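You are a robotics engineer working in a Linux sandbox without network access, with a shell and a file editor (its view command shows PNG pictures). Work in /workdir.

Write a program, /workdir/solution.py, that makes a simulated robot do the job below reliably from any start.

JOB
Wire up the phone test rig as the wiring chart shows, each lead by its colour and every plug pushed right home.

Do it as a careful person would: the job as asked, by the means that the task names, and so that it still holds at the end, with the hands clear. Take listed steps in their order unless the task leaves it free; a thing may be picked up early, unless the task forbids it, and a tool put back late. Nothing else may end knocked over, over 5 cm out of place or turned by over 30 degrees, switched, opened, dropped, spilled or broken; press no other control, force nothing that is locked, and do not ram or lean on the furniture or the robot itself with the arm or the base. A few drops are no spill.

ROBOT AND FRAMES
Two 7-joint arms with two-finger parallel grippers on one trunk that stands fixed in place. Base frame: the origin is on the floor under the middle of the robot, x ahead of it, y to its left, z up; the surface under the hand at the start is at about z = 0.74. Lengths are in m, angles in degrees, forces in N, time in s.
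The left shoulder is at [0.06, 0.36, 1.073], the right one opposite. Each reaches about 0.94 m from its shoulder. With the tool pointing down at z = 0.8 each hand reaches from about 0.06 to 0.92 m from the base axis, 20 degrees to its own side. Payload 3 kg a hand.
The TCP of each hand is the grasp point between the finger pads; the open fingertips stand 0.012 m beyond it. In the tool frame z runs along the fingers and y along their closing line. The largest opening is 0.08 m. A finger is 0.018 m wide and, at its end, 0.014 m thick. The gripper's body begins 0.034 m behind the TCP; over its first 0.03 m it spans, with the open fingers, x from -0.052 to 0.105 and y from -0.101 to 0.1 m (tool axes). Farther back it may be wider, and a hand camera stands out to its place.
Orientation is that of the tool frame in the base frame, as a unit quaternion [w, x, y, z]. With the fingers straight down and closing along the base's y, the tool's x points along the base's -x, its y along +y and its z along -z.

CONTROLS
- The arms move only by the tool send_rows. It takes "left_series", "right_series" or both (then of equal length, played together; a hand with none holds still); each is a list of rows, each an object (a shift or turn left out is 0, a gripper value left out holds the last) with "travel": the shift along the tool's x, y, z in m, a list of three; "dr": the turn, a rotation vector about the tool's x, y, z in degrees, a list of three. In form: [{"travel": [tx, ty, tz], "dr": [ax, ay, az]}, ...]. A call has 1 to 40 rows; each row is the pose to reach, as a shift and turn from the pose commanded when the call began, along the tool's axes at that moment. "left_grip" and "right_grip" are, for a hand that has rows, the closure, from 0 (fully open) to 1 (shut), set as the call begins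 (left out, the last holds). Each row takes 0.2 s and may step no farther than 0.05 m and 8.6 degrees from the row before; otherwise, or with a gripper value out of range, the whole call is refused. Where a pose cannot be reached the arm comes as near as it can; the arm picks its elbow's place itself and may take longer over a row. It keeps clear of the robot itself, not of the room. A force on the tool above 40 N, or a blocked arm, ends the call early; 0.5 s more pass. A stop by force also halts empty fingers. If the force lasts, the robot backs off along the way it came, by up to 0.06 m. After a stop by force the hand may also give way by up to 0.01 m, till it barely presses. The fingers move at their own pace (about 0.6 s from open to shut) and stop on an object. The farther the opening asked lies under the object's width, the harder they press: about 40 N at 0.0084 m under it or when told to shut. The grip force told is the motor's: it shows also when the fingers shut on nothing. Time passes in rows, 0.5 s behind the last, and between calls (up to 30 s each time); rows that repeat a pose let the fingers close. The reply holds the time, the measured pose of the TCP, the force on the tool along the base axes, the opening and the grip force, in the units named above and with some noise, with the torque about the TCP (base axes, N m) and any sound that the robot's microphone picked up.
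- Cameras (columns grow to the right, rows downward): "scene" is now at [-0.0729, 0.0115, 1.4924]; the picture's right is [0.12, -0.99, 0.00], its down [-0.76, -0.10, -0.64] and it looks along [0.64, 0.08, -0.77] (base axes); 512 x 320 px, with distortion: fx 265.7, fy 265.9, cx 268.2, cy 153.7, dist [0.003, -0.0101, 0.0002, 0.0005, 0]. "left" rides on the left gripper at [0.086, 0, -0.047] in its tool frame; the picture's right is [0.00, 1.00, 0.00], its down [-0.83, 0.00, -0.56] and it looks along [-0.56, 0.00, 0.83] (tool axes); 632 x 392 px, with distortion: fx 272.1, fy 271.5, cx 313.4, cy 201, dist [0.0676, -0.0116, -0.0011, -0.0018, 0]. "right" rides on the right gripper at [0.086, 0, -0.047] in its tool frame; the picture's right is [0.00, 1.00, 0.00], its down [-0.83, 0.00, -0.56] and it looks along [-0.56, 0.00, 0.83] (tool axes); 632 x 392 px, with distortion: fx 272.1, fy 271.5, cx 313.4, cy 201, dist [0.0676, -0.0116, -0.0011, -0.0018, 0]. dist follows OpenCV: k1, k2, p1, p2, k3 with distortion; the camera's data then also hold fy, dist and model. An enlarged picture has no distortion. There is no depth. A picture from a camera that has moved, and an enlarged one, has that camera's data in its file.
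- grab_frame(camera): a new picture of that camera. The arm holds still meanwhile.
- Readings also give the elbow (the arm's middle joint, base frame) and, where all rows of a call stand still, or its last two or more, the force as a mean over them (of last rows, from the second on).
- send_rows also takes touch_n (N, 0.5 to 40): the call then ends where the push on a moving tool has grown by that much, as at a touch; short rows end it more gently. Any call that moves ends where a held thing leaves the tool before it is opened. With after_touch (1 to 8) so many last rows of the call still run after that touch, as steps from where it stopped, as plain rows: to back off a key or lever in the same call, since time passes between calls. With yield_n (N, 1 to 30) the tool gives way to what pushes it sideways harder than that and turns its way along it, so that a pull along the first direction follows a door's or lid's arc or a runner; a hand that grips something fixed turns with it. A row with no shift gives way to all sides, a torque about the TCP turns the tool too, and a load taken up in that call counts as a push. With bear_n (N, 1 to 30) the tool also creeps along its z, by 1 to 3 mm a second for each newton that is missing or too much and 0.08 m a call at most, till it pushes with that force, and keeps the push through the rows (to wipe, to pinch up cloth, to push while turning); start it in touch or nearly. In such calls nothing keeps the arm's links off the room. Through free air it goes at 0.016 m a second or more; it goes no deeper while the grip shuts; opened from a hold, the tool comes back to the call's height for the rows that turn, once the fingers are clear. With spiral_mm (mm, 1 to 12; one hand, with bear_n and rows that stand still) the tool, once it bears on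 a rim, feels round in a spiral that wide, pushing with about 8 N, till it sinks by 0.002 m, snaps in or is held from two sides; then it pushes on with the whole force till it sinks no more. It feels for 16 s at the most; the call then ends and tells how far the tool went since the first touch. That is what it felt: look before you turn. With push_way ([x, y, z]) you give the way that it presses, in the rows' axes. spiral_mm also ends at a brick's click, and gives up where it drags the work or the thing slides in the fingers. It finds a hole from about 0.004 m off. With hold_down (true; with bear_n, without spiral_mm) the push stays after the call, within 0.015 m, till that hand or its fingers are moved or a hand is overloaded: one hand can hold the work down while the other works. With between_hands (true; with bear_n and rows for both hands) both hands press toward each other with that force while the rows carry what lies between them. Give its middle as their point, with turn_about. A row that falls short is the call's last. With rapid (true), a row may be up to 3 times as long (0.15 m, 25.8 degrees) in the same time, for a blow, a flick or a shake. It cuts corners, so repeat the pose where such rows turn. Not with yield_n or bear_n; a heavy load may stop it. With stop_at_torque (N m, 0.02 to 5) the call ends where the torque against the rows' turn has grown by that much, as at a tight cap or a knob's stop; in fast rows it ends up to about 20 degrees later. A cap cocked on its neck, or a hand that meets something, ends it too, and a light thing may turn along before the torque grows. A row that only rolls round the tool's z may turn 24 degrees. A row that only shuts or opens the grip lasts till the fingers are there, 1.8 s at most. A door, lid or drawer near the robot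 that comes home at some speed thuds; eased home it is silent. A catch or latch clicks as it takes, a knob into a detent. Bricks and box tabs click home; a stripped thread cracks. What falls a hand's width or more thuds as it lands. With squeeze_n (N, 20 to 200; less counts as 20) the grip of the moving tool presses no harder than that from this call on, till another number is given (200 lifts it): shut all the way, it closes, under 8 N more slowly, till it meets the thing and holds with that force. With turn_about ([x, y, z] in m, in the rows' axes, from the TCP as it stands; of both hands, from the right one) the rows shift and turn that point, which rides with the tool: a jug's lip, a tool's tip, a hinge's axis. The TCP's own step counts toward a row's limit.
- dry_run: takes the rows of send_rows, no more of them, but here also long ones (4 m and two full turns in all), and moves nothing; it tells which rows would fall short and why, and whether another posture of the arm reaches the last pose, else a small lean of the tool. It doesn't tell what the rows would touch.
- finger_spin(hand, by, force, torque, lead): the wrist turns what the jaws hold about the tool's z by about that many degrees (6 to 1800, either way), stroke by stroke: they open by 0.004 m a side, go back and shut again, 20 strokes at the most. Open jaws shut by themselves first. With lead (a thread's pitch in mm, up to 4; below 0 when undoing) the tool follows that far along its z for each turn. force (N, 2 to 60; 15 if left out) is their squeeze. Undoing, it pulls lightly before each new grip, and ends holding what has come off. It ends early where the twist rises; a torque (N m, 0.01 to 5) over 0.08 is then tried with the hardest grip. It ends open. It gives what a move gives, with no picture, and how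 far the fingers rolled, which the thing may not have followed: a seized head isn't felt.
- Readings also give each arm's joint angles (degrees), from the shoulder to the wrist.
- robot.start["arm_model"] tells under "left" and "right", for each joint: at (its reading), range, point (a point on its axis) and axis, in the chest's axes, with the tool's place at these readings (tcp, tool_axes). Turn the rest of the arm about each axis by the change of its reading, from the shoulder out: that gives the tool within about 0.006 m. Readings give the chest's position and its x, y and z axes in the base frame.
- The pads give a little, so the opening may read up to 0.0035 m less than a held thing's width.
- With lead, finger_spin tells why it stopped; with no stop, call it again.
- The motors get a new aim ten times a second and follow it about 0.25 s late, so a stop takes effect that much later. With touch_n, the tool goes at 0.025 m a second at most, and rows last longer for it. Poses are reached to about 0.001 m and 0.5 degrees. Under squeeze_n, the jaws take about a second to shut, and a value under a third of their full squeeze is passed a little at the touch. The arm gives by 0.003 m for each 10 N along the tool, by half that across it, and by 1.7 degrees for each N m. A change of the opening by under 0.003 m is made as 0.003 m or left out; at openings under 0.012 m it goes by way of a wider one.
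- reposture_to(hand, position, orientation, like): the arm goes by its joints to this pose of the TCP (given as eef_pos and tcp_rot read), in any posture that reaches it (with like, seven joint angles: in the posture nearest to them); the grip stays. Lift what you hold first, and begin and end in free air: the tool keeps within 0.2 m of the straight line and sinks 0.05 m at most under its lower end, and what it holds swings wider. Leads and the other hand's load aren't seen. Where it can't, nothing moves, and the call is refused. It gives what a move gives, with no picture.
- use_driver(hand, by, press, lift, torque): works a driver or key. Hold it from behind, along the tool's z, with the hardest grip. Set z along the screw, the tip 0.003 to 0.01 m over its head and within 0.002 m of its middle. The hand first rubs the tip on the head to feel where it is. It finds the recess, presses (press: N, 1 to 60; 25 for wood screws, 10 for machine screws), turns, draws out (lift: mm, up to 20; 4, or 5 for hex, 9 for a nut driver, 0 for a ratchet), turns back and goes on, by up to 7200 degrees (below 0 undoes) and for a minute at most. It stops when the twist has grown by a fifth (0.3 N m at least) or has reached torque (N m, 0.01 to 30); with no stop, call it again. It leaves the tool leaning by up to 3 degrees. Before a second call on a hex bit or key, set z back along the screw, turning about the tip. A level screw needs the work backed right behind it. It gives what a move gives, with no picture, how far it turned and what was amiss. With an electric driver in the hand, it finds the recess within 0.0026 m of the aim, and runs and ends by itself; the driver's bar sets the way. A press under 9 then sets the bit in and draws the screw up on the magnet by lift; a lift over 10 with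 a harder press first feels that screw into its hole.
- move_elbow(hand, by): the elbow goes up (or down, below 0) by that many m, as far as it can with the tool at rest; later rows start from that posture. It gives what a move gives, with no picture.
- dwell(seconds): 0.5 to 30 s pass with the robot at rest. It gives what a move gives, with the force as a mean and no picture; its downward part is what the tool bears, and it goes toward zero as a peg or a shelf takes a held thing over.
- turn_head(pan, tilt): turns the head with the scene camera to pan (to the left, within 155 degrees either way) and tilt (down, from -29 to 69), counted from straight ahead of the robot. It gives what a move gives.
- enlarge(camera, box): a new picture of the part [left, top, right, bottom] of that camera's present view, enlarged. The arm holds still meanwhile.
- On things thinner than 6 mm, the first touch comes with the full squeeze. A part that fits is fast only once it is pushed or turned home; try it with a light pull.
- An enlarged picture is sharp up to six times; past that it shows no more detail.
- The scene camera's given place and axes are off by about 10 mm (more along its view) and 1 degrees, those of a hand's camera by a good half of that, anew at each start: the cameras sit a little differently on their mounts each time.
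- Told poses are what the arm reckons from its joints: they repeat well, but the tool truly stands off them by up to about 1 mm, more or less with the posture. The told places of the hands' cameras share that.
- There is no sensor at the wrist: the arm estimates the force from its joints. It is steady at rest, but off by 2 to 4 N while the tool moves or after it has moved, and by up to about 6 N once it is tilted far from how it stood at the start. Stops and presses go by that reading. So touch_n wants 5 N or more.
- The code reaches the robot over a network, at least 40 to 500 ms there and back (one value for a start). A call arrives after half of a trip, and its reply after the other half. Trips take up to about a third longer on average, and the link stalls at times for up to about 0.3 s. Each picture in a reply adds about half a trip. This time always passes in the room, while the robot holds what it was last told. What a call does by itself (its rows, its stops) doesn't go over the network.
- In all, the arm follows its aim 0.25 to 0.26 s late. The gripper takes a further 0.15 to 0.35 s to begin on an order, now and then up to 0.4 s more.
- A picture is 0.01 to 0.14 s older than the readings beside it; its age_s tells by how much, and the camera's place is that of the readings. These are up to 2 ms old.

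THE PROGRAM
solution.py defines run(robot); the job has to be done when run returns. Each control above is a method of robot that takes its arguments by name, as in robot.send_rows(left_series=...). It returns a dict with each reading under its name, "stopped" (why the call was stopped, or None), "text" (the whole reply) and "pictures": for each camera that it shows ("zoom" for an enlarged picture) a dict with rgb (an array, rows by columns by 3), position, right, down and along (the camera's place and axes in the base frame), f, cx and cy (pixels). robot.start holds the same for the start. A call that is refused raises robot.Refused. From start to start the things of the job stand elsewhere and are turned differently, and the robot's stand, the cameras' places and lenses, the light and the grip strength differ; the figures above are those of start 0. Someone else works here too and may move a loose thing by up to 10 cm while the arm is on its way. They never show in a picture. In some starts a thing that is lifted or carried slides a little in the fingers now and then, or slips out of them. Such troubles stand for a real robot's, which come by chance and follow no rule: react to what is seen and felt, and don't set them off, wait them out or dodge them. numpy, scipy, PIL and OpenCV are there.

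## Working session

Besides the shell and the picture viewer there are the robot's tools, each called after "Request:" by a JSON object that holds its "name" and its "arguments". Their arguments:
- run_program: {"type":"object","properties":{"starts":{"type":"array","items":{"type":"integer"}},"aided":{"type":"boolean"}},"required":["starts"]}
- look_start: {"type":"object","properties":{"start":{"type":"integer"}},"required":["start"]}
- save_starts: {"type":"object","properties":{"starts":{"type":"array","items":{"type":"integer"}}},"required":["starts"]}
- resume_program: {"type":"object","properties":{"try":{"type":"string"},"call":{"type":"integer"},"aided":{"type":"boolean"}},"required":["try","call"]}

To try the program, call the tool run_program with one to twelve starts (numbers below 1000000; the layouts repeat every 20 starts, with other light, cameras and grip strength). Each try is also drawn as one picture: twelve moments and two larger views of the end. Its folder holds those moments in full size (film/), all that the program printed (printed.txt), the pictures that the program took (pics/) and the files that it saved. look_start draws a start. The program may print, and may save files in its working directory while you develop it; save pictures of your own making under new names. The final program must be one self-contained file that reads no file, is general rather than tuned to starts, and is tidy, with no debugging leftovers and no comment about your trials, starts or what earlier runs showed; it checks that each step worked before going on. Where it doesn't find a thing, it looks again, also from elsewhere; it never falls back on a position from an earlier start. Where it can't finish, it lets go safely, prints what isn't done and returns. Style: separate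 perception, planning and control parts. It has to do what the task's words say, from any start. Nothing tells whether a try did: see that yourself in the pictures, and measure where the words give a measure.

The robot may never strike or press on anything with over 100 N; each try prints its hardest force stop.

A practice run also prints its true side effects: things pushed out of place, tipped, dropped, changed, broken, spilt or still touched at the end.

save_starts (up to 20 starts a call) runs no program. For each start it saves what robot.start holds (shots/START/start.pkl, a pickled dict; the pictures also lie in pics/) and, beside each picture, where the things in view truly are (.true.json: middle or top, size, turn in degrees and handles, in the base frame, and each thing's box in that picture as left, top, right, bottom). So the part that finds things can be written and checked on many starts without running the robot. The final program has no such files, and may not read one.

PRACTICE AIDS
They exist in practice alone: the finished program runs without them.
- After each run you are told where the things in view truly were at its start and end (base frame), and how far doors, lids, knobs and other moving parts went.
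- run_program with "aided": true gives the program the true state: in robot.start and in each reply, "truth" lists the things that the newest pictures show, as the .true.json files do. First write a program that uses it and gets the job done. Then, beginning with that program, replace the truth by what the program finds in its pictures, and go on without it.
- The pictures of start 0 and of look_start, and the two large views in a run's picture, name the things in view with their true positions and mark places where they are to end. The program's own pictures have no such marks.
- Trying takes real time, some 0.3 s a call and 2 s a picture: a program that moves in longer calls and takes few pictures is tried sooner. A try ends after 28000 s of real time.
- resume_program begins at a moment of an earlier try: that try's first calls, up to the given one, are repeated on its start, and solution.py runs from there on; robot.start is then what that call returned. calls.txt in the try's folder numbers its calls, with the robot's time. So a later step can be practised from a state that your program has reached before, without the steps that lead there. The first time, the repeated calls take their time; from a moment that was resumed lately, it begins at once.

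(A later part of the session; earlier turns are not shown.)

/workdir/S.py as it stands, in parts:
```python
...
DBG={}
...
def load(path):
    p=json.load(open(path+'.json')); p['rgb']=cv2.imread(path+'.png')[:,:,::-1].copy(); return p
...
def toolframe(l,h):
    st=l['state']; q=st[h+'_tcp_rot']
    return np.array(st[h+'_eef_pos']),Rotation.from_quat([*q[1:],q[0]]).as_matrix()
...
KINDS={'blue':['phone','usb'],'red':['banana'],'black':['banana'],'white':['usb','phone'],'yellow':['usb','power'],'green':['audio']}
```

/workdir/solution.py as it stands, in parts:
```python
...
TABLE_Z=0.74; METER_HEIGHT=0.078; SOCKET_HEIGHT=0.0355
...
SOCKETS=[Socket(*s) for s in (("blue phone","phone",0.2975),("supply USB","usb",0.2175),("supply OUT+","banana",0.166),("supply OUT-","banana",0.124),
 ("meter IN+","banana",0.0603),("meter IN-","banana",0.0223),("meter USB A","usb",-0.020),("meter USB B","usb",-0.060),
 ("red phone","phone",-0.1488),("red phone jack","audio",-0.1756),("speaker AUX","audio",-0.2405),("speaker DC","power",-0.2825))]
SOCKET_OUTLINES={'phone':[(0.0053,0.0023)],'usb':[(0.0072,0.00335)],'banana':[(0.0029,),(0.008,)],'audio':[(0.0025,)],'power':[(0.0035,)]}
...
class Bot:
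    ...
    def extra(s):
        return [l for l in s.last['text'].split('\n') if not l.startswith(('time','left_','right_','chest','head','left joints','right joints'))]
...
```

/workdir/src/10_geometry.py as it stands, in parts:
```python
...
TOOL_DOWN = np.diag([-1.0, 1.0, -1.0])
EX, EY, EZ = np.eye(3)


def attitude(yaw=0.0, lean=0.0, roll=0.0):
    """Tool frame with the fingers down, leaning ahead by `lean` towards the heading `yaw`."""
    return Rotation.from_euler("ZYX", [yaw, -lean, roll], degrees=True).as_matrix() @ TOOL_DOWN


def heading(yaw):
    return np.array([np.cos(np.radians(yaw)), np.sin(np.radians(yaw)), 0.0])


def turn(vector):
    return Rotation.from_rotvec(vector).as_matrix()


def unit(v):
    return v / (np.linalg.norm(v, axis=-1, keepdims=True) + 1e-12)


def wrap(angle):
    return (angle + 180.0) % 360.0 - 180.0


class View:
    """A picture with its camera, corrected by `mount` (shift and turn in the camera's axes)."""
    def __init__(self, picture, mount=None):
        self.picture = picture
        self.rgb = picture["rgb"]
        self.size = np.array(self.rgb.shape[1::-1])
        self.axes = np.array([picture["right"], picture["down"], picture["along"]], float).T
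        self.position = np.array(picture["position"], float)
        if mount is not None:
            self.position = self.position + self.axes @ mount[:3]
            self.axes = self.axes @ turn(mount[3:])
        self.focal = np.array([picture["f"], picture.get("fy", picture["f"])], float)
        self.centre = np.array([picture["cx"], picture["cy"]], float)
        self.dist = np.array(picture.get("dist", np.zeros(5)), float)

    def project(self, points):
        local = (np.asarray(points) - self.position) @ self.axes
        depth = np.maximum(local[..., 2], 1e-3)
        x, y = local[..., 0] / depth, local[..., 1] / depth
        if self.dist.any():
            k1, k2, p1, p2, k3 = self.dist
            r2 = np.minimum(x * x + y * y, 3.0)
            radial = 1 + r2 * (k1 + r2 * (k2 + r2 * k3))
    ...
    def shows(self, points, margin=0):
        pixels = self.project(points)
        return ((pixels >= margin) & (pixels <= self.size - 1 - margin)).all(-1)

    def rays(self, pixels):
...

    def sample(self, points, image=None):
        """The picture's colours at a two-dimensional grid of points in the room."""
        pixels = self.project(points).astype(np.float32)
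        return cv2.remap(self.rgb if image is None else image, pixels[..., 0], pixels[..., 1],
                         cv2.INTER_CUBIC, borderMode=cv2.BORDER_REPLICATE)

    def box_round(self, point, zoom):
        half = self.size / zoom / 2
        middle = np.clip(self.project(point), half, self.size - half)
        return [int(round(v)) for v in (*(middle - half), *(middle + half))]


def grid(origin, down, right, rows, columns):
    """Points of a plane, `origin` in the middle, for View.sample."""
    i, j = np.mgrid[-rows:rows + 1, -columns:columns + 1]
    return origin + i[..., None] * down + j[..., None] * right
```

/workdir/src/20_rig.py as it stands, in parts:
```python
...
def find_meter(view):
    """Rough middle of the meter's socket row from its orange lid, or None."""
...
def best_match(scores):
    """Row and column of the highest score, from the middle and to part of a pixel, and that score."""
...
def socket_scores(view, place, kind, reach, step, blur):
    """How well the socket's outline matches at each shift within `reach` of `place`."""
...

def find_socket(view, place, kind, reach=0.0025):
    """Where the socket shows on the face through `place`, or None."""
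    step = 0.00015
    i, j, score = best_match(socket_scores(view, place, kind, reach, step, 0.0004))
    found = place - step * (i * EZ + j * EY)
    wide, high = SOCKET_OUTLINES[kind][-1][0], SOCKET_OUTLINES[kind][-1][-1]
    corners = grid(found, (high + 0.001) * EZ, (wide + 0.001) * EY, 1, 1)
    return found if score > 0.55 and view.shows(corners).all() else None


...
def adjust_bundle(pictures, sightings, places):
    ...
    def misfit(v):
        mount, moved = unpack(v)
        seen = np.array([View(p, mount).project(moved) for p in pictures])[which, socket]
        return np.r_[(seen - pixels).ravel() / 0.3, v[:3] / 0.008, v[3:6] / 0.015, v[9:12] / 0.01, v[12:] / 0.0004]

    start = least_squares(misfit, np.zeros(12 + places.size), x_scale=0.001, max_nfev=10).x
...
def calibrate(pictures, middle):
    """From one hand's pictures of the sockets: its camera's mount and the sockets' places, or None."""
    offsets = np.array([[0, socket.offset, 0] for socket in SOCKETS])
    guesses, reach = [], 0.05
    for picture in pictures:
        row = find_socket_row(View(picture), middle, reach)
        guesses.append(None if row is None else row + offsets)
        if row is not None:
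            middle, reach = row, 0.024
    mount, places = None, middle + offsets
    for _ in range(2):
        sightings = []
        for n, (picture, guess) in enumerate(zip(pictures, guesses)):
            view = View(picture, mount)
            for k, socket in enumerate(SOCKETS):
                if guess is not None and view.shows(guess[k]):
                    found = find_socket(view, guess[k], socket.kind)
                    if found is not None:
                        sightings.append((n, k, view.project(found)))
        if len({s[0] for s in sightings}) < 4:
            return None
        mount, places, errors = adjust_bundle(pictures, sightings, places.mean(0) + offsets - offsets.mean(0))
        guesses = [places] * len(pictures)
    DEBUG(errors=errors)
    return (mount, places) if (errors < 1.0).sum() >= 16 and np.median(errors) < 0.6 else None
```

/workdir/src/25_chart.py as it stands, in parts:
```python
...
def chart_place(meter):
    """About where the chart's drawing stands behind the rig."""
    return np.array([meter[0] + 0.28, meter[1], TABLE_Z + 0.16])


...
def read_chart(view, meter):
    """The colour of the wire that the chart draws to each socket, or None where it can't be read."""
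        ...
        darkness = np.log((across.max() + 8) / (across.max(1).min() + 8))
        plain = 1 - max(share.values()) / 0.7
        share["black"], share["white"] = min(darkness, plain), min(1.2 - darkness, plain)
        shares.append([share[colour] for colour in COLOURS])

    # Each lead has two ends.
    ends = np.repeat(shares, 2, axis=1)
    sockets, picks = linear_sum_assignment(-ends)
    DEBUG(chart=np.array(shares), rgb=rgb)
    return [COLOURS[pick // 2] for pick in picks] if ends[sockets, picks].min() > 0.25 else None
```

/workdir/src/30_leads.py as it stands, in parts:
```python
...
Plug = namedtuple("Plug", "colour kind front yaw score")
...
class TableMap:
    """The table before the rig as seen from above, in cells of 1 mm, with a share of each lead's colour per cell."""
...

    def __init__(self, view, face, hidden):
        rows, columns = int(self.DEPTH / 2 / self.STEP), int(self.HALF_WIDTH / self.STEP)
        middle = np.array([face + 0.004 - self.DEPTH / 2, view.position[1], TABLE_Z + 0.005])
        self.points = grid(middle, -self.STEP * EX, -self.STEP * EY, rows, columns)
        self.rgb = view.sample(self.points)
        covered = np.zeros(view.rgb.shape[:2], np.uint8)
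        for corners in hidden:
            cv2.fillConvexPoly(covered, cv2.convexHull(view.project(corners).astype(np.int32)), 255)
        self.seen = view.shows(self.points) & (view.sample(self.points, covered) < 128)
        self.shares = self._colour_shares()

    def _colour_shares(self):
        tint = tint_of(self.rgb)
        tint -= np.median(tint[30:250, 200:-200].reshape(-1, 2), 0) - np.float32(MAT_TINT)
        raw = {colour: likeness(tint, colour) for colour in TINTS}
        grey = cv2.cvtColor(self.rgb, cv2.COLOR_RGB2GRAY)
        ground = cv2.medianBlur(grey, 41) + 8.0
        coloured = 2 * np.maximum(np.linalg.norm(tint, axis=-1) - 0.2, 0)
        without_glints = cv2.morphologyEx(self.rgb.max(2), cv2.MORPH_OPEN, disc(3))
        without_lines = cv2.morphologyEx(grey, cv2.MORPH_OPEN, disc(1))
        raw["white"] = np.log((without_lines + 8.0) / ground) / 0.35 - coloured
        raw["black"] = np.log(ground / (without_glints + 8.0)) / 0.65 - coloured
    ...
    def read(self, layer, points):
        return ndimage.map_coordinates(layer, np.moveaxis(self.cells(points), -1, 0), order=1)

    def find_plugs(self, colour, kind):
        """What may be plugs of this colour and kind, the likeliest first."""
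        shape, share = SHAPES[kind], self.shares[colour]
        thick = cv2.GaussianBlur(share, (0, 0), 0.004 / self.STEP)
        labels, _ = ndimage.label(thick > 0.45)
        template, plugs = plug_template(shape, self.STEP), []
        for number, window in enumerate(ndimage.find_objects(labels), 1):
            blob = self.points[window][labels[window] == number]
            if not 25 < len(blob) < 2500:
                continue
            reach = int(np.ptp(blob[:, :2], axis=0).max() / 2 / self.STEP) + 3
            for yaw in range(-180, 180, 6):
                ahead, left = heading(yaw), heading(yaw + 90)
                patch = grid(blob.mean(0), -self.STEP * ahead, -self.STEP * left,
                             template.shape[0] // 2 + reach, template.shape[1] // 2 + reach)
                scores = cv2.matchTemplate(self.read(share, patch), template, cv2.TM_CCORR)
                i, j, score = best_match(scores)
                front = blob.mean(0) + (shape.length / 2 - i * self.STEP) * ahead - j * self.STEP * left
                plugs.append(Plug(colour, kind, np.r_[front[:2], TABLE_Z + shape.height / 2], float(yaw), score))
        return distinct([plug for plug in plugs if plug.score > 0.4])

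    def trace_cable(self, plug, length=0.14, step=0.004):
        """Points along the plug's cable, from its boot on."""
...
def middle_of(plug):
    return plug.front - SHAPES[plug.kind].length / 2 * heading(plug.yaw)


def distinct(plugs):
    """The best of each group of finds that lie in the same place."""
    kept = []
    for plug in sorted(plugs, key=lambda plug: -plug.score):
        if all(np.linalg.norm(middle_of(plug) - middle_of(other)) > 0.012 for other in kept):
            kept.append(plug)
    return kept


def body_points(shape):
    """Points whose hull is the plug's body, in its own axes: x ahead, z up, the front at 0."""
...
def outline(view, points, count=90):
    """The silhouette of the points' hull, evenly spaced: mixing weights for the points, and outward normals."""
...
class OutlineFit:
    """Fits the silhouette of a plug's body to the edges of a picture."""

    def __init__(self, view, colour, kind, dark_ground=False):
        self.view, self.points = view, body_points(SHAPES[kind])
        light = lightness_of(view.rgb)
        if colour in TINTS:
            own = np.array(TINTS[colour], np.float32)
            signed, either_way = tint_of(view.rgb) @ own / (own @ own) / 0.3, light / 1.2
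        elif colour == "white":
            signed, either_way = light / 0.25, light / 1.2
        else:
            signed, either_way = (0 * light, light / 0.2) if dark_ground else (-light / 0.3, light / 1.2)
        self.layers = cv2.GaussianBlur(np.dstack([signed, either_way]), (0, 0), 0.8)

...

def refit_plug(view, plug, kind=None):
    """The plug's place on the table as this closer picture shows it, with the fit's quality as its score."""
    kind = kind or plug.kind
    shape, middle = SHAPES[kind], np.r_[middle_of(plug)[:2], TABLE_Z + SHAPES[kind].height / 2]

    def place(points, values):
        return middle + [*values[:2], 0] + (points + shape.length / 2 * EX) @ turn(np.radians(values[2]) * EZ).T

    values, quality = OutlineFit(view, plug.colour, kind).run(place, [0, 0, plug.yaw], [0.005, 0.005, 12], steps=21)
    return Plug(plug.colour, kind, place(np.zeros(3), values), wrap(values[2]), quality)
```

View /workdir/tmp/b.png

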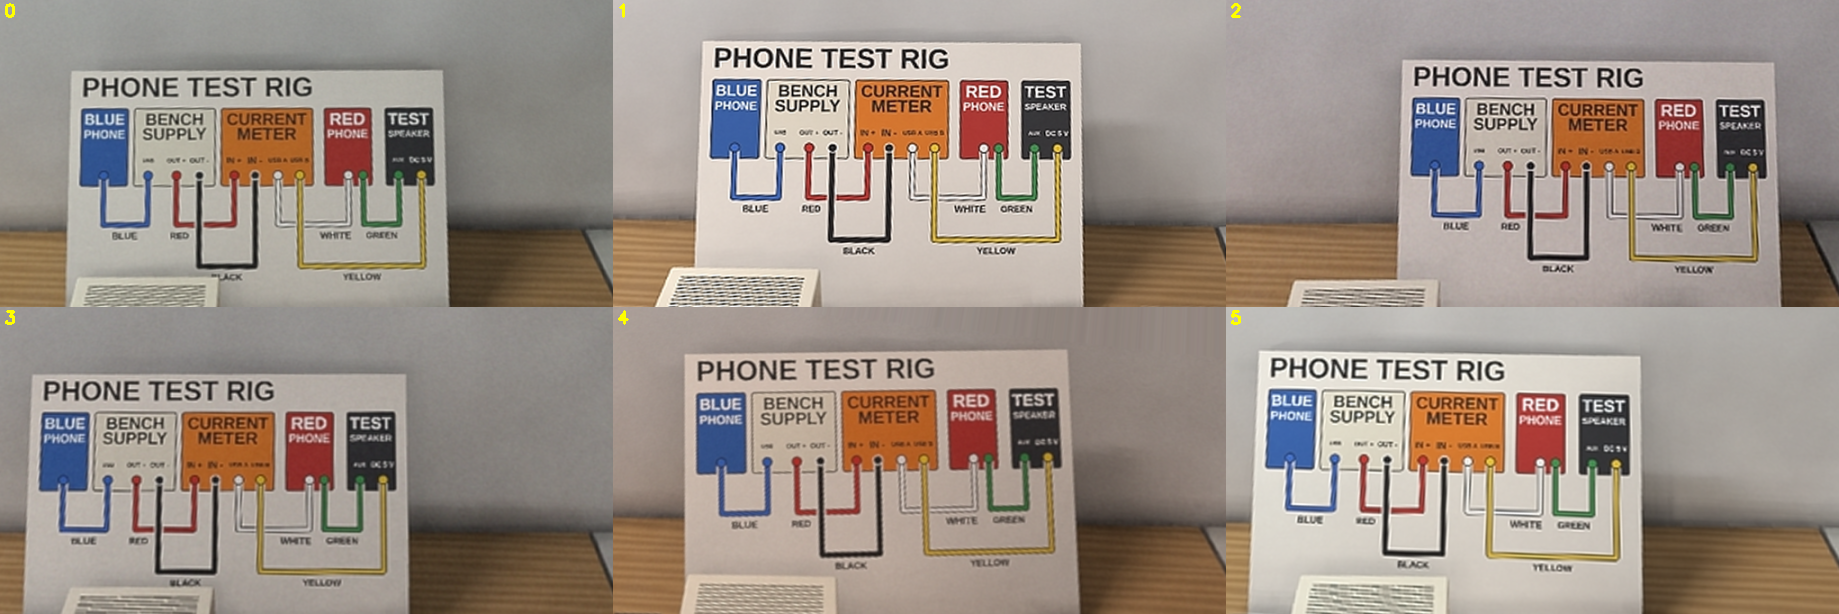

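```bash
cd /workdir && grep -vE "^(RES|IN|TRUTH|x )" runs/007_start1/out.txt | cut -c1-190 | head -60; python3 -c "
import pickle
L=pickle.load(open('runs/007_start1/log.pkl','rb'))
print(L[8]['state']['text']); print(L[8]['state'].keys()); print({k:v for k,v in L[8]['pic'].items() if k!='rgb'})
S=pickle.load(open('shots/0/start.pkl','rb')); print(S.keys())"
```

```text
 right [ 0.4  -0.4   1.05] err [-0.2 -0.1 -0.6] [0.1 0.  0. ] F [1.0, 1.3, 1.1] gap 0.0799 0.1 None t 2.7 []
 left [0.6256 0.237  0.8873] err [-0.4  0.1  0.2] [ 0.   0.1 -0.1] F [-2.2, -0.7, 3.8] gap 0.0799 0.1 None t 5.5 []
  dwell err [-0.4  0.1  0.3] [ 0.   0.1 -0.1] F [-2.2, -0.7, 3.7] [0.03, -0.4, 0.18] 0.0799
 left [0.6615 0.1947 0.8819] err [-0.2  0.  -0.2] [ 0.1 -0.1  0.1] F [-1.9, 0.1, 3.4] gap 0.0799 0.0 None t 9.3 []
  dwell err [-0.2  0.  -0.2] [ 0.1 -0.1  0.1] F [-1.9, 0.0, 3.5] [-0.29, 0.02, 0.22] 0.0799
 left [0.6959 0.237  0.9041] err [-0.7 -0.2 -0.2] [0.1 0.  0.1] F [-1.6, 0.2, 1.4] gap 0.0799 0.1 None t 13.3 []
  dwell err [-0.6 -0.2 -0.2] [0.1 0.  0.2] F [-1.6, 0.1, 1.4] [-0.1, -0.35, 0.11] 0.0799
 left [0.6615 0.2793 0.8819] err [-0.  -0.3  0.2] [ 0.3 -0.2  0.1] F [-1.2, -1.8, 5.4] gap 0.0799 0.1 None t 17.3 []
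  dwell err [-0.  -0.2  0.1] [ 0.3 -0.2  0.1] F [-1.1, -1.7, 5.4] [0.18, -0.11, 0.32] 0.0799
 left [0.6197 0.237  0.8909] err [ 0.1 -0.2  0.1] [ 0.   0.2 -0.1] F [-0.8, 0.2, 3.1] gap 0.0799 0.0 None t 21.1 []
  dwell err [ 0.1 -0.2  0. ] [ 0.   0.3 -0.1] F [-0.8, 0.1, 3.1] [0.06, -0.05, 0.1] 0.0799
cal left [-0.0022 -0.0015  0.0024 -0.0046  0.0061 -0.0031] 0.11547188946684141 0.3129325597479395 27 
 [[ 0.7034  0.7035  0.7039  0.704   0.7041  0.7042  0.7042  0.7043  0.7046  0.7047  0.7048  0.7049]
 [ 0.361   0.2804  0.2287  0.1869  0.1233  0.0853  0.043   0.003  -0.0858 -0.1126 -0.1775 -0.2195]
 [ 0.7752  0.7753  0.7753  0.7753  0.7754  0.7754  0.7753  0.7753  0.7754  0.7754  0.7754  0.7754]]
above left [0.635  0.3635 0.8155] err [-0.   0.6 -0.2] [ 0.2 -0.1  0.3] F [-2.8, -1.9, 4.1] gap 0.0302 0.0 None t 30.8 []
low left [0.635  0.3635 0.7595] err [-0.  -0.3  0.5] [ 0.2 -0.1  0.3] F [-1.1, -2.1, 2.8] gap 0.0302 0.1 None t 32.1 []
at left [0.635  0.3635 0.7555] err [ 0.1 -0.3  0. ] [ 0.2 -0.1  0.3] F [-2.2, -1.7, 4.6] gap 0.0302 0.1 None t 33.1 []
shut left [0.635  0.3635 0.7555] err [ 0.1 -0.2 -0.1] [ 0.2 -0.1  0.3] F [-2.2, -1.8, 4.6] gap 0.015 42.7 None t 35.5 []
lift left [0.635  0.3635 0.7905] err [0.2 0.  0.4] [ 0.1 -0.   0.1] F [-2.3, -2.1, 1.6] gap 0.015 43.0 None t 36.8 []
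before left [0.6546 0.2802 0.7762] err [-0.3 -0.  -0.2] [-0.1  0.2  0.1] F [-0.5, -2.1, 1.8] gap 0.015 43.1 None t 38.6 []
before left [0.6546 0.2802 0.7762] err [ 1.2  0.3 -0.2] [-0.1 -0.1  0.1] F [-1.5, -0.3, 3.7] gap 0.015 42.9 None t 96.9 []
open left [0.6764 0.2806 0.7866] err [ 0.5  0.  -0.1] [ 0.1 -0.2 -0.1] F [-1.4, -1.1, 3.9] gap 0.022 0.0 None t 106.6 []
away left [0.6664 0.2806 0.8466] err [ 0.2 -0.1 -0.5] [ 0.  -0.2  0. ] F [-1.7, -0.2, 4.6] gap 0.022 0.0 None t 107.8 []
 left [0.6539 0.42   0.9218] err [0.7 0.2 0.1] [ 0.  -0.2  0. ] F [-2.7, -0.4, 2.1] gap 0.0798 0.0 None t 110.5 []
above left [0.6339 0.4149 0.8155] err [0.3 0.2 0. ] [0.1 0.  0.1] F [-2.3, -0.3, 3.6] gap 0.0274 0.1 None t 113.4 []
low left [0.6339 0.4149 0.7595] err [ 0.3  0.4 -0.2] [0.1 0.  0.2] F [-1.3, 1.3, 4.5] gap 0.0274 0.0 None t 114.6 []
at left [0.6339 0.4149 0.7555] err [0.6 0.5 0.6] [0.1 0.  0.1] F [-2.4, 0.9, 3.5] gap 0.0274 0.1 None t 115.7 []
shut left [0.6339 0.4149 0.7555] err [0.6 0.4 0.6] [0.1 0.  0.1] F [-2.4, 1.0, 3.5] gap 0.012 42.8 None t 118.2 []
lift left [0.6339 0.4149 0.7905] err [ 0.1 -0.  -0.3] [0.1 0.  0.2] F [-2.1, -0.2, 2.8] gap 0.012 43.1 None t 119.6 []
before left [0.6551 0.361  0.7773] err [0.5 0.4 0.7] [0.2 0.2 0.1] F [-3.2, -1.6, 1.5] gap 0.012 43.3 None t 121.6 []
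before left [0.6551 0.361  0.7773] err [ 1.6  0.3 -0.3] [ 0.1 -0.  -0.1] F [-0.6, -1.3, 2.7] gap 0.012 42.7 None t 179.8 []
open left [0.6859 0.3611 0.7857] err [ 2.   0.2 -0.1] [-0.1 -0.1  0.1] F [-2.0, -0.5, 2.5] gap 0.019 0.0 None t 192.4 []
away left [0.6759 0.3611 0.8457] err [ 1.4  0.2 -0.3] [-0.1 -0.1  0.1] F [-2.1, 1.0, 4.4] gap 0.019 0.1 None t 193.7 []
 left [0.6069 0.2    0.9228] err [1.9 0.1 0.2] [-0.  -0.2 -0.2] F [-1.8, 0.6, 1.9] gap 0.0799 0.0 None t 196.3 []
above left [0.583  0.2069 0.8155] err [1.7 0.6 0.1] [-0.   0.   0.3] F [-1.6, -3.2, 3.1] gap 0.0252 0.1 None t 199.2 []
low left [0.583  0.2069 0.7595] err [ 2.2  0.5 -0.2] [-0.   0.   0.3] F [-1.2, -2.3, 2.7] gap 0.0252 0.1 None t 200.4 []
at left [0.583  0.2069 0.7555] err [1.1 0.3 0.6] [-0.   0.   0.3] F [-1.2, -3.2, 5.1] gap 0.0252 0.0 None t 201.5 []
shut left [0.583  0.2069 0.7555] err [2.4 0.3 0.7] [-0.   0.  -0.1] F [-1.4, -2.5, 3.6] gap 0.0092 43.0 None t 203.9 []
lift left [0.583  0.2069 0.7905] err [ 1.6  0.  -0.6] [ 0.1 -0.  -0. ] F [-2.0, -2.9, 3.3] gap 0.0092 42.9 None t 205.2 []
before left [0.6571 0.0867 0.7761] err [ 1.8 -0.1  0.4] [ 0.2 -0.   0.2] F [-3.9, 0.9, 2.8] gap 0.0092 43.3 None t 207.2 []
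before left [0.6571 0.0867 0.7761] err [ 2.9 -0.   0.5] [0.2 0.1 0.3] F [-3.1, -0.4, 2.8] gap 0.0092 42.6 None t 265.5 []
open left [0.6879 0.0861 0.7818] err [2.8 0.3 1. ] [-0.2  0.1 -0.1] F [-4.7, -2.3, 3.7] gap 0.0167 0.2 None t 284.1 []
away left [0.6779 0.0861 0.8418] err [2.6 0.5 0.8] [-0.2  0.1 -0.1] F [-1.9, 0.3, 2.5] gap 0.0167 0.2 None t 285.4 []
 left [0.4  0.4  1.05] err [ 2.3 -0.1  0.7] [ 0.1 -0.3  0.2] F [-1.5, -0.6, 1.1] gap 0.0167 0.0 None t 289.3 []
 right [ 0.6256 -0.068   0.8873] err [-0.5  0.1  0.3] [-0.2 -0.   0.2] F [2.7, 0.4, 1.6] gap 0.0799 0.1 None t 292.7 []
  dwell err [-0.4  0.1  0.3] [-0.2 -0.   0.2] F [2.7, 0.6, 1.6] [0.04, 0.36, 0.02] 0.0799
 right [ 0.6615 -0.1103  0.8819] err [-0.6  0.2  0.4] [-0.2 -0.   0.1] F [1.6, 0.9, 3.2] gap 0.0799 0.1 None t 296.6 []
  dwell err [-0.6  0.1  0.4] [-0.2 -0.   0.1] F [1.6, 0.9, 3.3] [-0.05, 0.5, -0.01] 0.0799
 right [ 0.6959 -0.068   0.9041] err [ 0.  -0.2  0.1] [-0.2  0.   0.1] F [1.0, 0.5, 1.0] gap 0.0799 0.0 None t 300.6 []
  dwell err [-0.1 -0.2  0.1] [-0.2  0.   0.1] F [0.9, 0.4, 1.2] [0.08, 0.2, -0.03] 0.0799
 right [ 0.6615 -0.0257  0.8819] err [-0.   0.1  0.1] [-0.1  0.2  0. ] F [1.1, 0.0, 1.1] gap 0.0799 0.1 None t 304.6 []
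  dwell err [-0.   0.1  0.1] [-0.1  0.2  0. ] F [1.2, 0.1, 1.0] [0.03, 0.29, -0.09] 0.0799
 right [ 0.6197 -0.068   0.8909] err [-0.8  0.2 -0.2] [-0.  -0.   0.1] F [2.0, 0.2, 2.6] gap 0.0799 0.0 None t 308.6 []
  dwell err [-0.7  0.1 -0.2] [-0.  -0.   0.1] F [2.0, 0.1, 2.6] [0.06, 0.63, -0.12] 0.0799
cal right [ 0.0009 -0.0024 -0.015  -0.0046 -0.0066 -0.0082] 0.17111483535067765 0.34161635224192166 31 
 [[ 0.7045  0.7045  0.7045  0.7045  0.7045  0.7046  0.7044  0.7045  0.7045  0.7046  0.7046  0.7045]
 [ 0.3595  0.2795  0.228   0.186   0.1223  0.0843  0.0423  0.0023 -0.0867 -0.1137 -0.1788 -0.2207]
 [ 0.7767  0.7766  0.7766  0.7766  0.7766  0.7765  0.7765  0.7765  0.7764  0.7764  0.7763  0.7764]]
 right [ 0.5879 -0.222   0.9228] err [0.1 0.1 0.3] [ 0.1  0.2 -0.1] F [-0.2, -0.4, 1.9] gap 0.0799 0.2 None t 319.1 []
time: 38.6
left_eef_pos: [0.6543, 0.2802, 0.776]
left_tcp_rot: [0.24, -0.001, 0.971, -0.001]
left_contact_force: [-0.5, -2.1, 1.8]
left_torque: [-0.01, -0.12, 0.21]
left_finger_gap: 0.015
left_finger_force: 43.1
left_joint angles: [13.4, 37.9, -0.6, 128.1, 22.8, -14.4, -10.3]
left_elbow: [0.312, 0.3011, 1.272]
right_eef_pos: [0.3998, -0.4001, 1.0499]
right_tcp_rot: [0.0, 0.0, 1.0, 0.0]
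right_contact_force: [0.1, 0.5, 0.8]
right_torque: [-0.09, -0.03, 0.03]
right_finger_gap: 0.0799
right_finger_force: 0.1
right_joint angles: [2.4, -36.6, -8.7, 156.0, -6.0, 60.4, -1.7]
right_elbow: [-0.0619, -0.3781, 1.3749]
left joints allow a turn about the tool's z of: [310.0, -200.0]
chest position: [-0.0001, -0.0001, 1.073]
chest axes: [[1.0, -0.0001, 0.0], [0.0001, 1.0, 0.0], [0.0, 0.0, 1.0]]
head pan, tilt: [8.8, 46.6]
dict_keys(['stopped', 'text', 'time', 'left_eef_pos', 'left_tcp_rot', 'left_contact_force', 'left_torque', 'left_finger_gap', 'left_finger_force', 'left_joint angles', 'left_elbow', 'right_eef_pos', 'right_tcp_rot', 'right_contact_force', 'right_torque', 'right_finger_gap', 'right_finger_force', 'right_joint angles', 'right_elbow', "left joints allow a turn about the tool's z of", 'chest position', 'chest axes', 'head pan, tilt', 'truth'])
{'position': array([0.5557, 0.2784, 0.7781]), 'right': array([-0.0022,  1.    , -0.0026]), 'down': array([0.4696, 0.0034, 0.8829]), 'along': array([ 8.829e-01,  8.000e-04, -4.696e-01]), 'f': 1101.3, 'cx': 304.9, 'cy': -369.0, 'age_s': 0.047}
dict_keys(['stopped', 'text', 'time', 'left_eef_pos', 'left_tcp_rot', 'left_contact_force', 'left_torque', 'left_finger_gap', 'left_finger_force', 'left_joint angles', 'left_elbow', 'right_eef_pos', 'right_tcp_rot', 'right_contact_force', 'right_torque', 'right_finger_gap', 'right_finger_force', 'right_joint angles', 'right_elbow', 'chest position', 'chest axes', 'head pan, tilt', 'pictures', 'arm_model'])
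```

```bash
cd /workdir && python3 - <<'E'
s=open('src/10_geometry.py').read()
s=s.replace('''EX, EY, EZ = np.eye(3)
''','''EX, EY, EZ = np.eye(3)


class Pose(namedtuple("Pose", "position rotation")):
    """A frame in the room."""

    def place(self, points):
        return self.position + np.asarray(points) @ self.rotation.T

    def local(self, points):
        return (np.asarray(points) - self.position) @ self.rotation

    def shifted(self, shift):
        return Pose(self.position + shift, self.rotation)

    def turn_to(self, other):
        """The rotation vector to the other pose, in this one's axes and in degrees."""
        return Rotation.from_matrix(self.rotation.T @ other.rotation).as_rotvec(degrees=True)

    def steps_to(self, other, step, angle=8.0):
        shift, twist = other.position - self.position, self.turn_to(other)
        count = max(1, int(np.ceil(max(np.linalg.norm(shift) / step, np.linalg.norm(twist) / angle))))
        return [Pose(self.position + part * shift, self.rotation @ turn(np.radians(part * twist)))
                for part in np.arange(1, count + 1) / count]
''')
s=s.replace('''        self.dist = np.array(picture.get("dist", np.zeros(5)), float)
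''','''        self.dist = np.array(picture.get("dist", np.zeros(5)), float)
        self.hidden = np.zeros(self.rgb.shape[:2], np.uint8)

    def hide(self, *solids):
        """Leaves out what these convex things, given by their corners, cover."""
        for corners in solids:
            cv2.fillConvexPoly(self.hidden, cv2.convexHull(np.rint(self.project(corners)).astype(np.int32)), 1)
        return self
''')
s=s.replace('''        return ((pixels >= margin) & (pixels <= self.size - 1 - margin)).all(-1)
''','''        inside = ((pixels >= margin) & (pixels <= self.size - 1 - margin)).all(-1)
        column, row = np.moveaxis(np.clip(pixels, 0, self.size - 1).astype(int), -1, 0)
        return inside & (self.hidden[row, column] == 0)
''')
s=s.replace('''    def sample(self, points, image=None):''','''    def sample(self, points):''').replace("self.rgb if image is None else image, pixels[..., 0], pixels[..., 1],\n                         cv2.INTER_CUBIC,","self.rgb, pixels[..., 0], pixels[..., 1], cv2.INTER_CUBIC,")
s=s.rstrip()+'''


def box_points(low, high, spacing=1.0):
    """Points on the faces of a box, no farther apart than `spacing`."""
    axes = [np.linspace(a, b, int(np.ceil(abs(b - a) / spacing)) + 1) for a, b in zip(low, high)]
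    points = np.stack(np.meshgrid(*axes), -1).reshape(-1, 3)
    return points[(np.isclose(points, low) | np.isclose(points, high)).any(1)]


def finger_boxes(opening, margin=0.0):
    """Opposite corners of the two fingers' ends, in the tool's axes."""
    return [((-0.009 - margin, side * (opening / 2 - margin), -0.034),
             (0.009 + margin, side * (opening / 2 + 0.014 + margin), 0.011 + margin)) for side in (1, -1)]
'''
open('src/10_geometry.py','w').write(s)

s=open('src/20_rig.py').read()
s=s.replace('''def find_socket(view, place, kind, reach=0.0025):
    """Where the socket shows on the face through `place`, or None."""
    step = 0.00015
    i, j, score = best_match(socket_scores(view, place, kind, reach, step, 0.0004))
    found = place - step * (i * EZ + j * EY)
    wide, high = SOCKET_OUTLINES[kind][-1][0], SOCKET_OUTLINES[kind][-1][-1]
    corners = grid(found, (high + 0.001) * EZ, (wide + 0.001) * EY, 1, 1)
    return found if score > 0.55 and view.shows(corners).all() else None
''','''def find_socket(view, place, kind, reach=0.0025, whole=True):
    """Where the socket shows on the face through `place`, whole or at least in part, or None."""
    step = 0.00015
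    i, j, score = best_match(socket_scores(view, place, kind, reach, step, 0.0004))
    found = place - step * (i * EZ + j * EY)
    if not whole:
        DEBUG("socket", score=score, shift=(found - place) * 1000)
        return found if score > 0.35 else None
    wide, high = SOCKET_OUTLINES[kind][-1][0], SOCKET_OUTLINES[kind][-1][-1]
    corners = grid(found, (high + 0.001) * EZ, (wide + 0.001) * EY, 1, 1)
    return found if score > 0.55 and view.shows(corners).all() else None
''')
s=s.replace("v[9:12] / 0.01, v[12:] / 0.0004]","v[9:12] / [0.002, 0.002, 0.005], v[12:] / 0.0004]").replace("return np.r_[(seen - pixels).ravel() / 0.3, v[:3] / 0.008, v[3:6] / 0.015, v[9","return np.r_[(seen - pixels).ravel() / 0.3, v[:3] / 0.008, v[3:6] / 0.015,\n                     v[9")
s=s.replace("    DEBUG(errors=errors)\n","    DEBUG(\"cal\", mount=mount, n=len(errors), med=np.median(errors), worst=errors.max(), ends=places[[0, 5, 11]].ravel())\n")
open('src/20_rig.py','w').write(s)

s=open('src/25_chart.py').read()
s=s.replace("    DEBUG(chart=np.array(shares), rgb=rgb)\n","    DEBUG(\"chart\", least=ends[sockets, picks].min(), margin=np.diff(np.sort(shares, 1)[:, -2:]).min())\n")
open('src/25_chart.py','w').write(s)

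s=open('src/30_leads.py').read()
s=s.replace("def __init__(self, view, face, hidden):","def __init__(self, view, face):")
s=s.replace('''        covered = np.zeros(view.rgb.shape[:2], np.uint8)
        for corners in hidden:
            cv2.fillConvexPoly(covered, cv2.convexHull(view.project(corners).astype(np.int32)), 255)
        self.seen = view.shows(self.points) & (view.sample(self.points, covered) < 128)
        self.shares = self._colour_shares()
''','''        self.seen = view.shows(self.points)
        self.bulky = self._dark_patches(view.shows(self.points) | (self.points[..., 0] > face - 0.03))
        self.shares = self._colour_shares()

    def _dark_patches(self, seen):
        """Boxes on the table round the large dark things that stand on it."""
        bright = self.rgb.max(2)
        dark = (bright < 0.62 * np.median(bright[30:250, 200:-200])) & seen
        dark[:12] = dark[270:] = False
        labels, _ = ndimage.label(cv2.morphologyEx(dark.astype(np.uint8), cv2.MORPH_OPEN, np.ones((15, 15))))
        patches = [self.points[window][labels[window] == n] for n, window in enumerate(ndimage.find_objects(labels), 1)]
        return [(patch.min(0), patch.max(0)) for patch in patches if len(patch) > 1000]
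''')
s=s.replace('''        return distinct([plug for plug in plugs if plug.score > 0.4])
''','''        return [self._weigh_cable(plug) for plug in distinct([plug for plug in plugs if plug.score > 0.4])]

    def _weigh_cable(self, plug):
        """A find counts for less where no cable leads away from it."""
        path = self.trace_cable(plug, 0.06)
        return plug._replace(score=plug.score * (0.6 + 0.4 * min(len(path) / 12, 1.0)))
''')
s=s.replace('''def distinct(plugs):
    """The best of each group of finds that lie in the same place."""
    kept = []
    for plug in sorted(plugs, key=lambda plug: -plug.score):
        if all(np.linalg.norm(middle_of(plug) - middle_of(other)) > 0.012 for other in kept):
            kept.append(plug)
    return kept
''','''def distinct(plugs):
    """The best of each group of finds that lie in the same place."""
    kept = []
    for plug in sorted(plugs, key=lambda plug: -plug.score):
        gaps = [(middle_of(plug) - middle_of(other)) @ turn(np.radians(other.yaw) * EZ) for other in kept]
        if all(abs(gap[0]) > 0.022 or abs(gap[1]) > 0.009 for gap in gaps):
            kept.append(plug)
    return kept
''')
s=s.replace('''    def __init__(self, view, colour, kind, dark_ground=False):
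        self.view, self.points = view, body_points(SHAPES[kind])
''','''    def __init__(self, view, colour, points, dark_ground=False):
        self.view, self.points = view, points
''')
s=s.replace('''def refit_plug(view, plug, kind=None):
    """The plug's place on the table as this closer picture shows it, with the fit's quality as its score."""
    kind = kind or plug.kind
    shape, middle = SHAPES[kind], np.r_[middle_of(plug)[:2], TABLE_Z + SHAPES[kind].height / 2]
''','''def refit_plug(view, plug):
    """The level plug's place as this closer picture shows it, with the fit's quality as its score."""
    shape, middle = SHAPES[plug.kind], middle_of(plug)
''')
s=s.replace('''    values, quality = OutlineFit(view, plug.colour, kind).run(place, [0, 0, plug.yaw], [0.005, 0.005, 12], steps=21)
    return Plug(plug.colour, kind, place(np.zeros(3), values), wrap(values[2]), quality)
''','''    fit = OutlineFit(view, plug.colour, body_points(shape))
    values, quality = fit.run(place, [0, 0, plug.yaw], [0.008, 0.008, 12], steps=27)
    return plug._replace(front=place(np.zeros(3), values), yaw=wrap(values[2]), score=quality)


def identify_plug(view, plug, kinds):
    """The plug on the table, as the one of these kinds that fits the picture best."""
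    guesses = [plug._replace(kind=kind, front=np.r_[plug.front[:2], TABLE_Z + SHAPES[kind].height / 2]) for kind in kinds]
    return max((refit_plug(view, guess) for guess in guesses), key=lambda found: found.score)


# How a plug sits in the fingers: its front in the tool's axes, and the tool's lean at which it is level.
Hold = namedtuple("Hold", "front lean")


def held_frame(tool, hold):
    return Pose(tool.place(hold.front), tool.rotation @ attitude(0, hold.lean).T)


def measure_hold(view, tool, colour, kind, hold):
    """How the plug sits in the fingers, from its rear face and its top front edge, or None."""
    shape, frame = SHAPES[kind], held_frame(tool, hold)
    points, back = body_points(shape), shape.length * EX
    fit = OutlineFit(view, colour, points[points[:, 0] < 0.002 - shape.length], dark_ground=True)
    shift, quality = fit.run(lambda rim, values: frame.place(rim + values), np.zeros(3), [0.006, 0.002, 0.005], steps=25)

    # The face's size tells little about its distance; its direction is what counts.
    camera, rear = frame.local(view.position), shift - back
    slid = shift[0] if abs(shift[0]) > 0.0035 else 0.0
    rear = camera + (rear - camera) * (slid - back[0] - camera[0]) / (rear[0] - camera[0])
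    rear_top = view.project(frame.place(fit.points + shift))

    up = unit(view.project(frame.place(0.001 * EZ)) - view.project(frame.position))
    colours = cv2.GaussianBlur(np.log(view.rgb.astype(np.float32) + 12), (0, 0), 1.0)
    pitches, scores = np.arange(-16, 16.1, 0.25), []
    for pitch in pitches:
        front = frame.place(rear + (points[points[:, 0] > -0.002] + back) @ turn(-np.radians(pitch) * EY).T)
        weights, normals = outline(view, front)
        top = normals @ up > 0.75
        pixels, normals = view.project(weights[top] @ front), normals[top]
        inner, outer = (cv2.remap(colours, *(pixels + way * normals).T[:, None].astype(np.float32), cv2.INTER_LINEAR)[0]
                        for way in (-1.5, 1.5))
        clear = (pixels @ up).max() > (rear_top @ up).max() + 5
        scores.append(np.tanh(np.linalg.norm(inner - outer, axis=1) / 0.5).mean() * clear)
    weighed = np.array(scores) * (1 - 0.025 * abs(pitches))
    pitch, edge = pitches[weighed.argmax()], scores[weighed.argmax()]
    DEBUG("hold", shift=shift * 1000, q=quality, up=rear[2] * 1000, pitch=pitch, edge=edge)
    if quality < 0.4 or edge < 0.2:
        return None
    return Hold(tool.local(frame.place(rear + turn(-np.radians(pitch) * EY) @ back)), hold.lean - pitch)
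''')
open('src/30_leads.py','w').write(s)
E
cat > src/40_plan.py <<'E'

# ======================================================================
# Planning
# ======================================================================

GRASP_Z = TABLE_Z + 0.015
CAMERA_PLACE = np.array([0.086, 0.0, -0.047])
CAMERA_AXES = np.array([[0, 1, 0], [-0.828, 0, -0.5607], [-0.5607, 0, 0.828]]).T

# The gripper without its fingers: its body, the block on its front, and the camera.
HAND_POINTS = np.vstack([
    box_points((-0.018, -0.102, -0.034), (0.018, 0.102, -0.045), 0.009),
    box_points((-0.022, -0.102, -0.045), (0.022, 0.102, -0.105), 0.015),
    box_points((-0.052, -0.020, -0.046), (-0.027, 0.020, -0.081), 0.005),
    [(x, y, z) for x, z in ((0.096, -0.049), (0.108, -0.069), (0.075, -0.060)) for y in (-0.013, 0.0, 0.013)],
])

Grasp = namedtuple("Grasp", "pose opening hold clutter")


def camera_pose(place, rotation):
    """The tool's pose that puts its camera at `place`."""
    return Pose(place - rotation @ CAMERA_PLACE, rotation)


def looking_at(point, rotation, distance):
    return camera_pose(point - distance * rotation @ CAMERA_AXES[:, 2], rotation)


def seated_pose(socket_place, hold):
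    """The tool's pose in which the held plug is right home."""
    rotation = attitude(0, hold.lean)
    return Pose(socket_place - rotation @ hold.front, rotation)


class Obstacles:
    """Upright boxes that the gripper has to keep off, each as its lowest and its highest corner."""

    def __init__(self, boxes):
        self.boxes = list(boxes)
        self.low, self.high = np.array(self.boxes).transpose(1, 0, 2)

    def clearance(self, pose, opening):
        fingers = [box_points(*box, 0.009) for box in finger_boxes(opening)]
        points = pose.place(np.vstack([HAND_POINTS, *fingers]))[:, None]
        outside = np.maximum(self.low - points, points - self.high)
        return outside.max(-1).min()

    def route(self, start, goal, opening):
        """Poses that lead to the goal: straight where that is free, otherwise over what is in the way."""
        least = min(0.012, self.clearance(start, opening), self.clearance(goal, opening)) - 0.001
        for height in np.arange(min(start.position[2], goal.position[2]), TABLE_Z + 0.16, 0.02):
            ends = [pose.shifted(max(height - pose.position[2], 0) * EZ) for pose in (start, goal)]
            if all(self.clearance(pose, opening) > least for pose in ends[0].steps_to(ends[1], 0.01, 4.0)):
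                break
        raised = [end for end, pose in zip(ends, (start, goal)) if end.position[2] > pose.position[2] + 1e-6]
        return [*raised, goal]


def device_boxes(sockets):
    face, middle = sockets[:, 0].mean(), sockets[:, 1].mean() - np.mean([socket.offset for socket in SOCKETS])
    return [((face, middle + right, 0), (face + 0.25, middle + left, TABLE_Z + height)) for right, left, height in DEVICES]


def plugged_box(place, kind, margin=0.0):
    shape = SHAPES[kind]
    half = np.array([0, shape.width / 2 + margin, shape.height / 2 + margin])
    return place - half - (shape.length + BOOT_LENGTH + margin) * EX, place + half


def standing_box(low, high, top):
    return (low[0], low[1], 0), (high[0], high[1], top)


def clutter_at(table, pose, opening, own_width, colour):
    """How much of other cables and plugs, in mm², lies where the fingers come down and close."""
    ahead = unit(pose.rotation[:, 2] * [1, 1, 0])
    points = grid(pose.position + 0.002 * ahead, 0.001 * ahead, 0.001 * np.cross(EZ, ahead), 10, int(opening * 500) + 15)
    aside = abs(np.arange(points.shape[1]) - points.shape[1] // 2) * 0.001 - own_width / 2
    least = {colour: 0.003, "black": 0.007}
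    return max(((table.read(table.shares[other], points) > 0.6) & (aside > least.get(other, -1))).sum() for other in COLOURS)


def plan_grasp(plug, socket_place, devices, obstacles, table):
    """A grasp across the plug's body that is free both on the table and at the socket, or None.

    The hand may come turned against the plug, which then turns along as the fingers close.
    """
    shape = SHAPES[plug.kind]
    holds = []
    for lean, back in ((16, 0.018), (20, 0.020), (24, 0.020), (28, 0.020), (28, 0.023), (32, 0.022)):
        hold = Hold(attitude(0, lean).T @ [back, 0, TABLE_Z + shape.height / 2 - GRASP_Z], lean)
        if devices.clearance(seated_pose(socket_place, hold), shape.width) > 0.0035:
            holds.append((hold, back))
    for twist in (0, 10, -10, 20, -20):
        if abs(plug.yaw + twist) > 75:
            continue
        opening = (shape.width + 0.018 * abs(heading(twist)[1])) / heading(twist)[0] + 0.009
        for hold, back in holds:
            position = np.r_[(plug.front - back * heading(plug.yaw))[:2], GRASP_Z]
            pose = Pose(position, attitude(plug.yaw + twist, hold.lean))
            if obstacles.clearance(pose, opening) > 0.005:
                return Grasp(pose, opening, hold, clutter_at(table, pose, opening, shape.width, plug.colour))
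    return None


def plan_shift(plug, socket_place, devices, obstacles, table):
    """For a plug that can't be taken where it lies: where to pinch its cable, and where to draw that to."""
    shape, cable, opening = SHAPES[plug.kind], table.trace_cable(plug), 0.014
    pinches = []
    for n in range(2, len(cable) - 2):
        way = cable[n - 2] - cable[n + 2]
        along = np.degrees(np.arctan2(way[1], way[0]))
        for twist in (0, 15, -15, 30, -30, 180, 195, 165, 210, 150):
            yaw = wrap(along + twist)
            for lean in (10, 26):
                pose = Pose(np.r_[cable[n][:2], GRASP_Z - 0.0005] - 0.012 * heading(90 - lean)[0] * heading(yaw),
                            attitude(yaw, lean))
                if abs(yaw) < 90 and obstacles.clearance(pose, opening + 0.006) > 0.008:
                    clutter = clutter_at(table, pose, opening + 0.006, 0.008, plug.colour)
                    pinches.append((n + 0.5 * clutter + 0.1 * abs(wrap(2 * twist)) / 2 + 0.03 * abs(yaw), n, along, yaw, pose, lean))
                    break
        if pinches and n > min(pinches, key=lambda pinch: pinch[0])[0]:
            break
    if not pinches:
        return None
    _, n, along, yaw, pinch, lean = min(pinches, key=lambda pinch: pinch[0])

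    trail = shape.length + BOOT_LENGTH + 0.004 * n
    busy = np.max([share for colour, share in table.shares.items() if colour != plug.colour], 0) > 0.6
    free = ndimage.distance_transform_edt(~busy & table.seen) * table.STEP
    spots = grid(np.r_[socket_place[0] - 0.12, plug.front[1], plug.front[2]], 0.01 * EX, 0.01 * EY, 6, 14).reshape(-1, 3)
    moved = np.linalg.norm(spots - plug.front, axis=1)
    room = np.minimum(table.read(free, spots - 0.018 * EX), 0.04)
    cost = moved + 0.5 * abs(spots[:, 1] - socket_place[1]) - 6 * room + (moved < 0.03) + 2 * np.maximum(spots[:, 0] - plug.front[0], 0)
    end_yaw = float(np.clip(wrap(yaw - along), -60, 60))
    for spot in spots[np.argsort(cost)]:
        end = Pose(np.r_[spot[:2] - [trail, 0], GRASP_Z + 0.002], attitude(end_yaw, lean))
        trial = Pose(np.r_[spot[:2] - [0.02, 0], GRASP_Z], attitude(0, 20))
        if obstacles.clearance(trial, 0.03) > 0.025 and obstacles.clearance(end, opening) > 0.01:
            return pinch, opening + 0.006, end
    return None
E
cat > src/50_control.py <<'E'

# ======================================================================
# Control: one arm
# ======================================================================

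class Mishap(Exception):
    """A step didn't work; the job goes on from a new look."""


class Arm:
    """Moves one hand to poses in the room, and takes its camera's pictures."""

    def __init__(self, robot, side):
        self.robot, self.side, self.reading = robot, side, robot.start
        self.aim = self.pose
        self.mount = self.sockets = None

    @property
    def pose(self):
        w, x, y, z = self.reading[self.side + "_tcp_rot"]
        return Pose(np.array(self.reading[self.side + "_eef_pos"]), Rotation.from_quat([x, y, z, w]).as_matrix())

    @property
    def force(self):
        return np.array(self.reading[self.side + "_contact_force"])

    @property
    def opening(self):
        return self.reading[self.side + "_finger_gap"]

    def play(self, poses, opening=None):
        """Sends the poses as rows; returns why the arm was stopped, if it was."""
        for first in range(0, len(poses), 40):
            part = poses[first:first + 40]
            call = {self.side + "_series": [{"travel": self.aim.local(pose.position).tolist(),
                                             "dr": self.aim.turn_to(pose).tolist()} for pose in part]}
            if opening is not None:
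                call[self.side + "_grip"] = float(np.clip(1 - opening / 0.08, 0, 1))
            self.reading = self.robot.send_rows(**call)
            self.aim = part[-1]
            if self.reading["stopped"]:
                self.aim = self.pose
                return self.reading["stopped"]
        return None

    def move(self, *goals, opening=None, step=0.045, rest=1):
        """Goes through free air, by way of the goals, to the last one."""
        poses = [self.aim]
        for goal in goals:
            poses += poses[-1].steps_to(goal, step)
        stopped = self.play(poses[1:] + rest * poses[-1:], opening)
        off = np.linalg.norm(self.pose.position - goals[-1].position)
        turned = np.linalg.norm(self.pose.turn_to(goals[-1]))
        if stopped or off > 0.012 or turned > 4:
            raise Mishap(f"the {self.side} hand fell short ({stopped or 'out of reach'})")

    def settle(self):
        """With nothing pressing on the hand, takes its measured pose for the commanded one where the two have parted."""
        if np.linalg.norm(self.pose.position - self.aim.position) > 0.001 or np.linalg.norm(self.pose.turn_to(self.aim)) > 0.5:
            self.aim = self.pose

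    def set_fingers(self, opening):
        self.play(3 * [self.aim], opening)

    def look(self, point=None, zoom=1.0):
        """A view from the hand's camera, enlarged round the point if there is one."""
        if point is None:
            return View(self.robot.grab_frame(camera=self.side)["pictures"][self.side], self.mount)
        right, down, along = (self.pose.rotation @ CAMERA_AXES).T
        told = {**self.robot.start["pictures"][self.side],
                "position": self.pose.place(CAMERA_PLACE), "right": right, "down": down, "along": along}
        box = View(told, self.mount).box_round(point, zoom)
        return View(self.robot.enlarge(camera=self.side, box=box)["pictures"]["zoom"], self.mount)

    def fingers(self, margin):
        return [self.pose.place(box_points(*box)) for box in finger_boxes(self.opening, margin)]


# ======================================================================
# Control: the job
# ======================================================================

class Wiring:
    """Knows the rig and what is plugged in, and leads the hands through the job."""

    def __init__(self, robot):
        self.robot = robot
        self.arms = {side: Arm(robot, side) for side in ("left", "right")}
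        self.meter = self.colours = None
        self.plugged = set()
        self.bulky = []
        self.failures = dict.fromkeys(COLOURS, 0)

    # ---- getting to know the rig

    def park(self, arm):
        sign = 1 if arm.side == "left" else -1
        goal = Pose(np.array([0.40, 0.5 * sign, 1.05]), attitude())
        arm.move(arm.aim.shifted(max(0.92 - arm.aim.position[2], 0) * EZ), goal, rest=0)

    def study_scene(self):
        """Finds the rig and reads the chart, with the head turned anew where that fails."""
        for look in ((), (0, 42), (15, 35), (-15, 35), (0, 30)):
            if look:
                self.robot.turn_head(pan=look[0], tilt=look[1])
            view = View(self.robot.grab_frame(camera="scene")["pictures"]["scene"])
            meter = find_meter(view)
            if meter is not None:
                self.meter = meter
                box = view.box_round(chart_place(meter), 2.8)
                self.colours = read_chart(View(self.robot.enlarge(camera="scene", box=box)["pictures"]["zoom"]), meter)
                if self.colours:
                    return
        raise Mishap("the rig or its chart wasn't found")

    def calibrate(self, arm):
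        """Looks at the sockets from five sides, which tells where they are and how the hand's camera sits."""
        pictures = []
        for offset in (0.155, 0.10):
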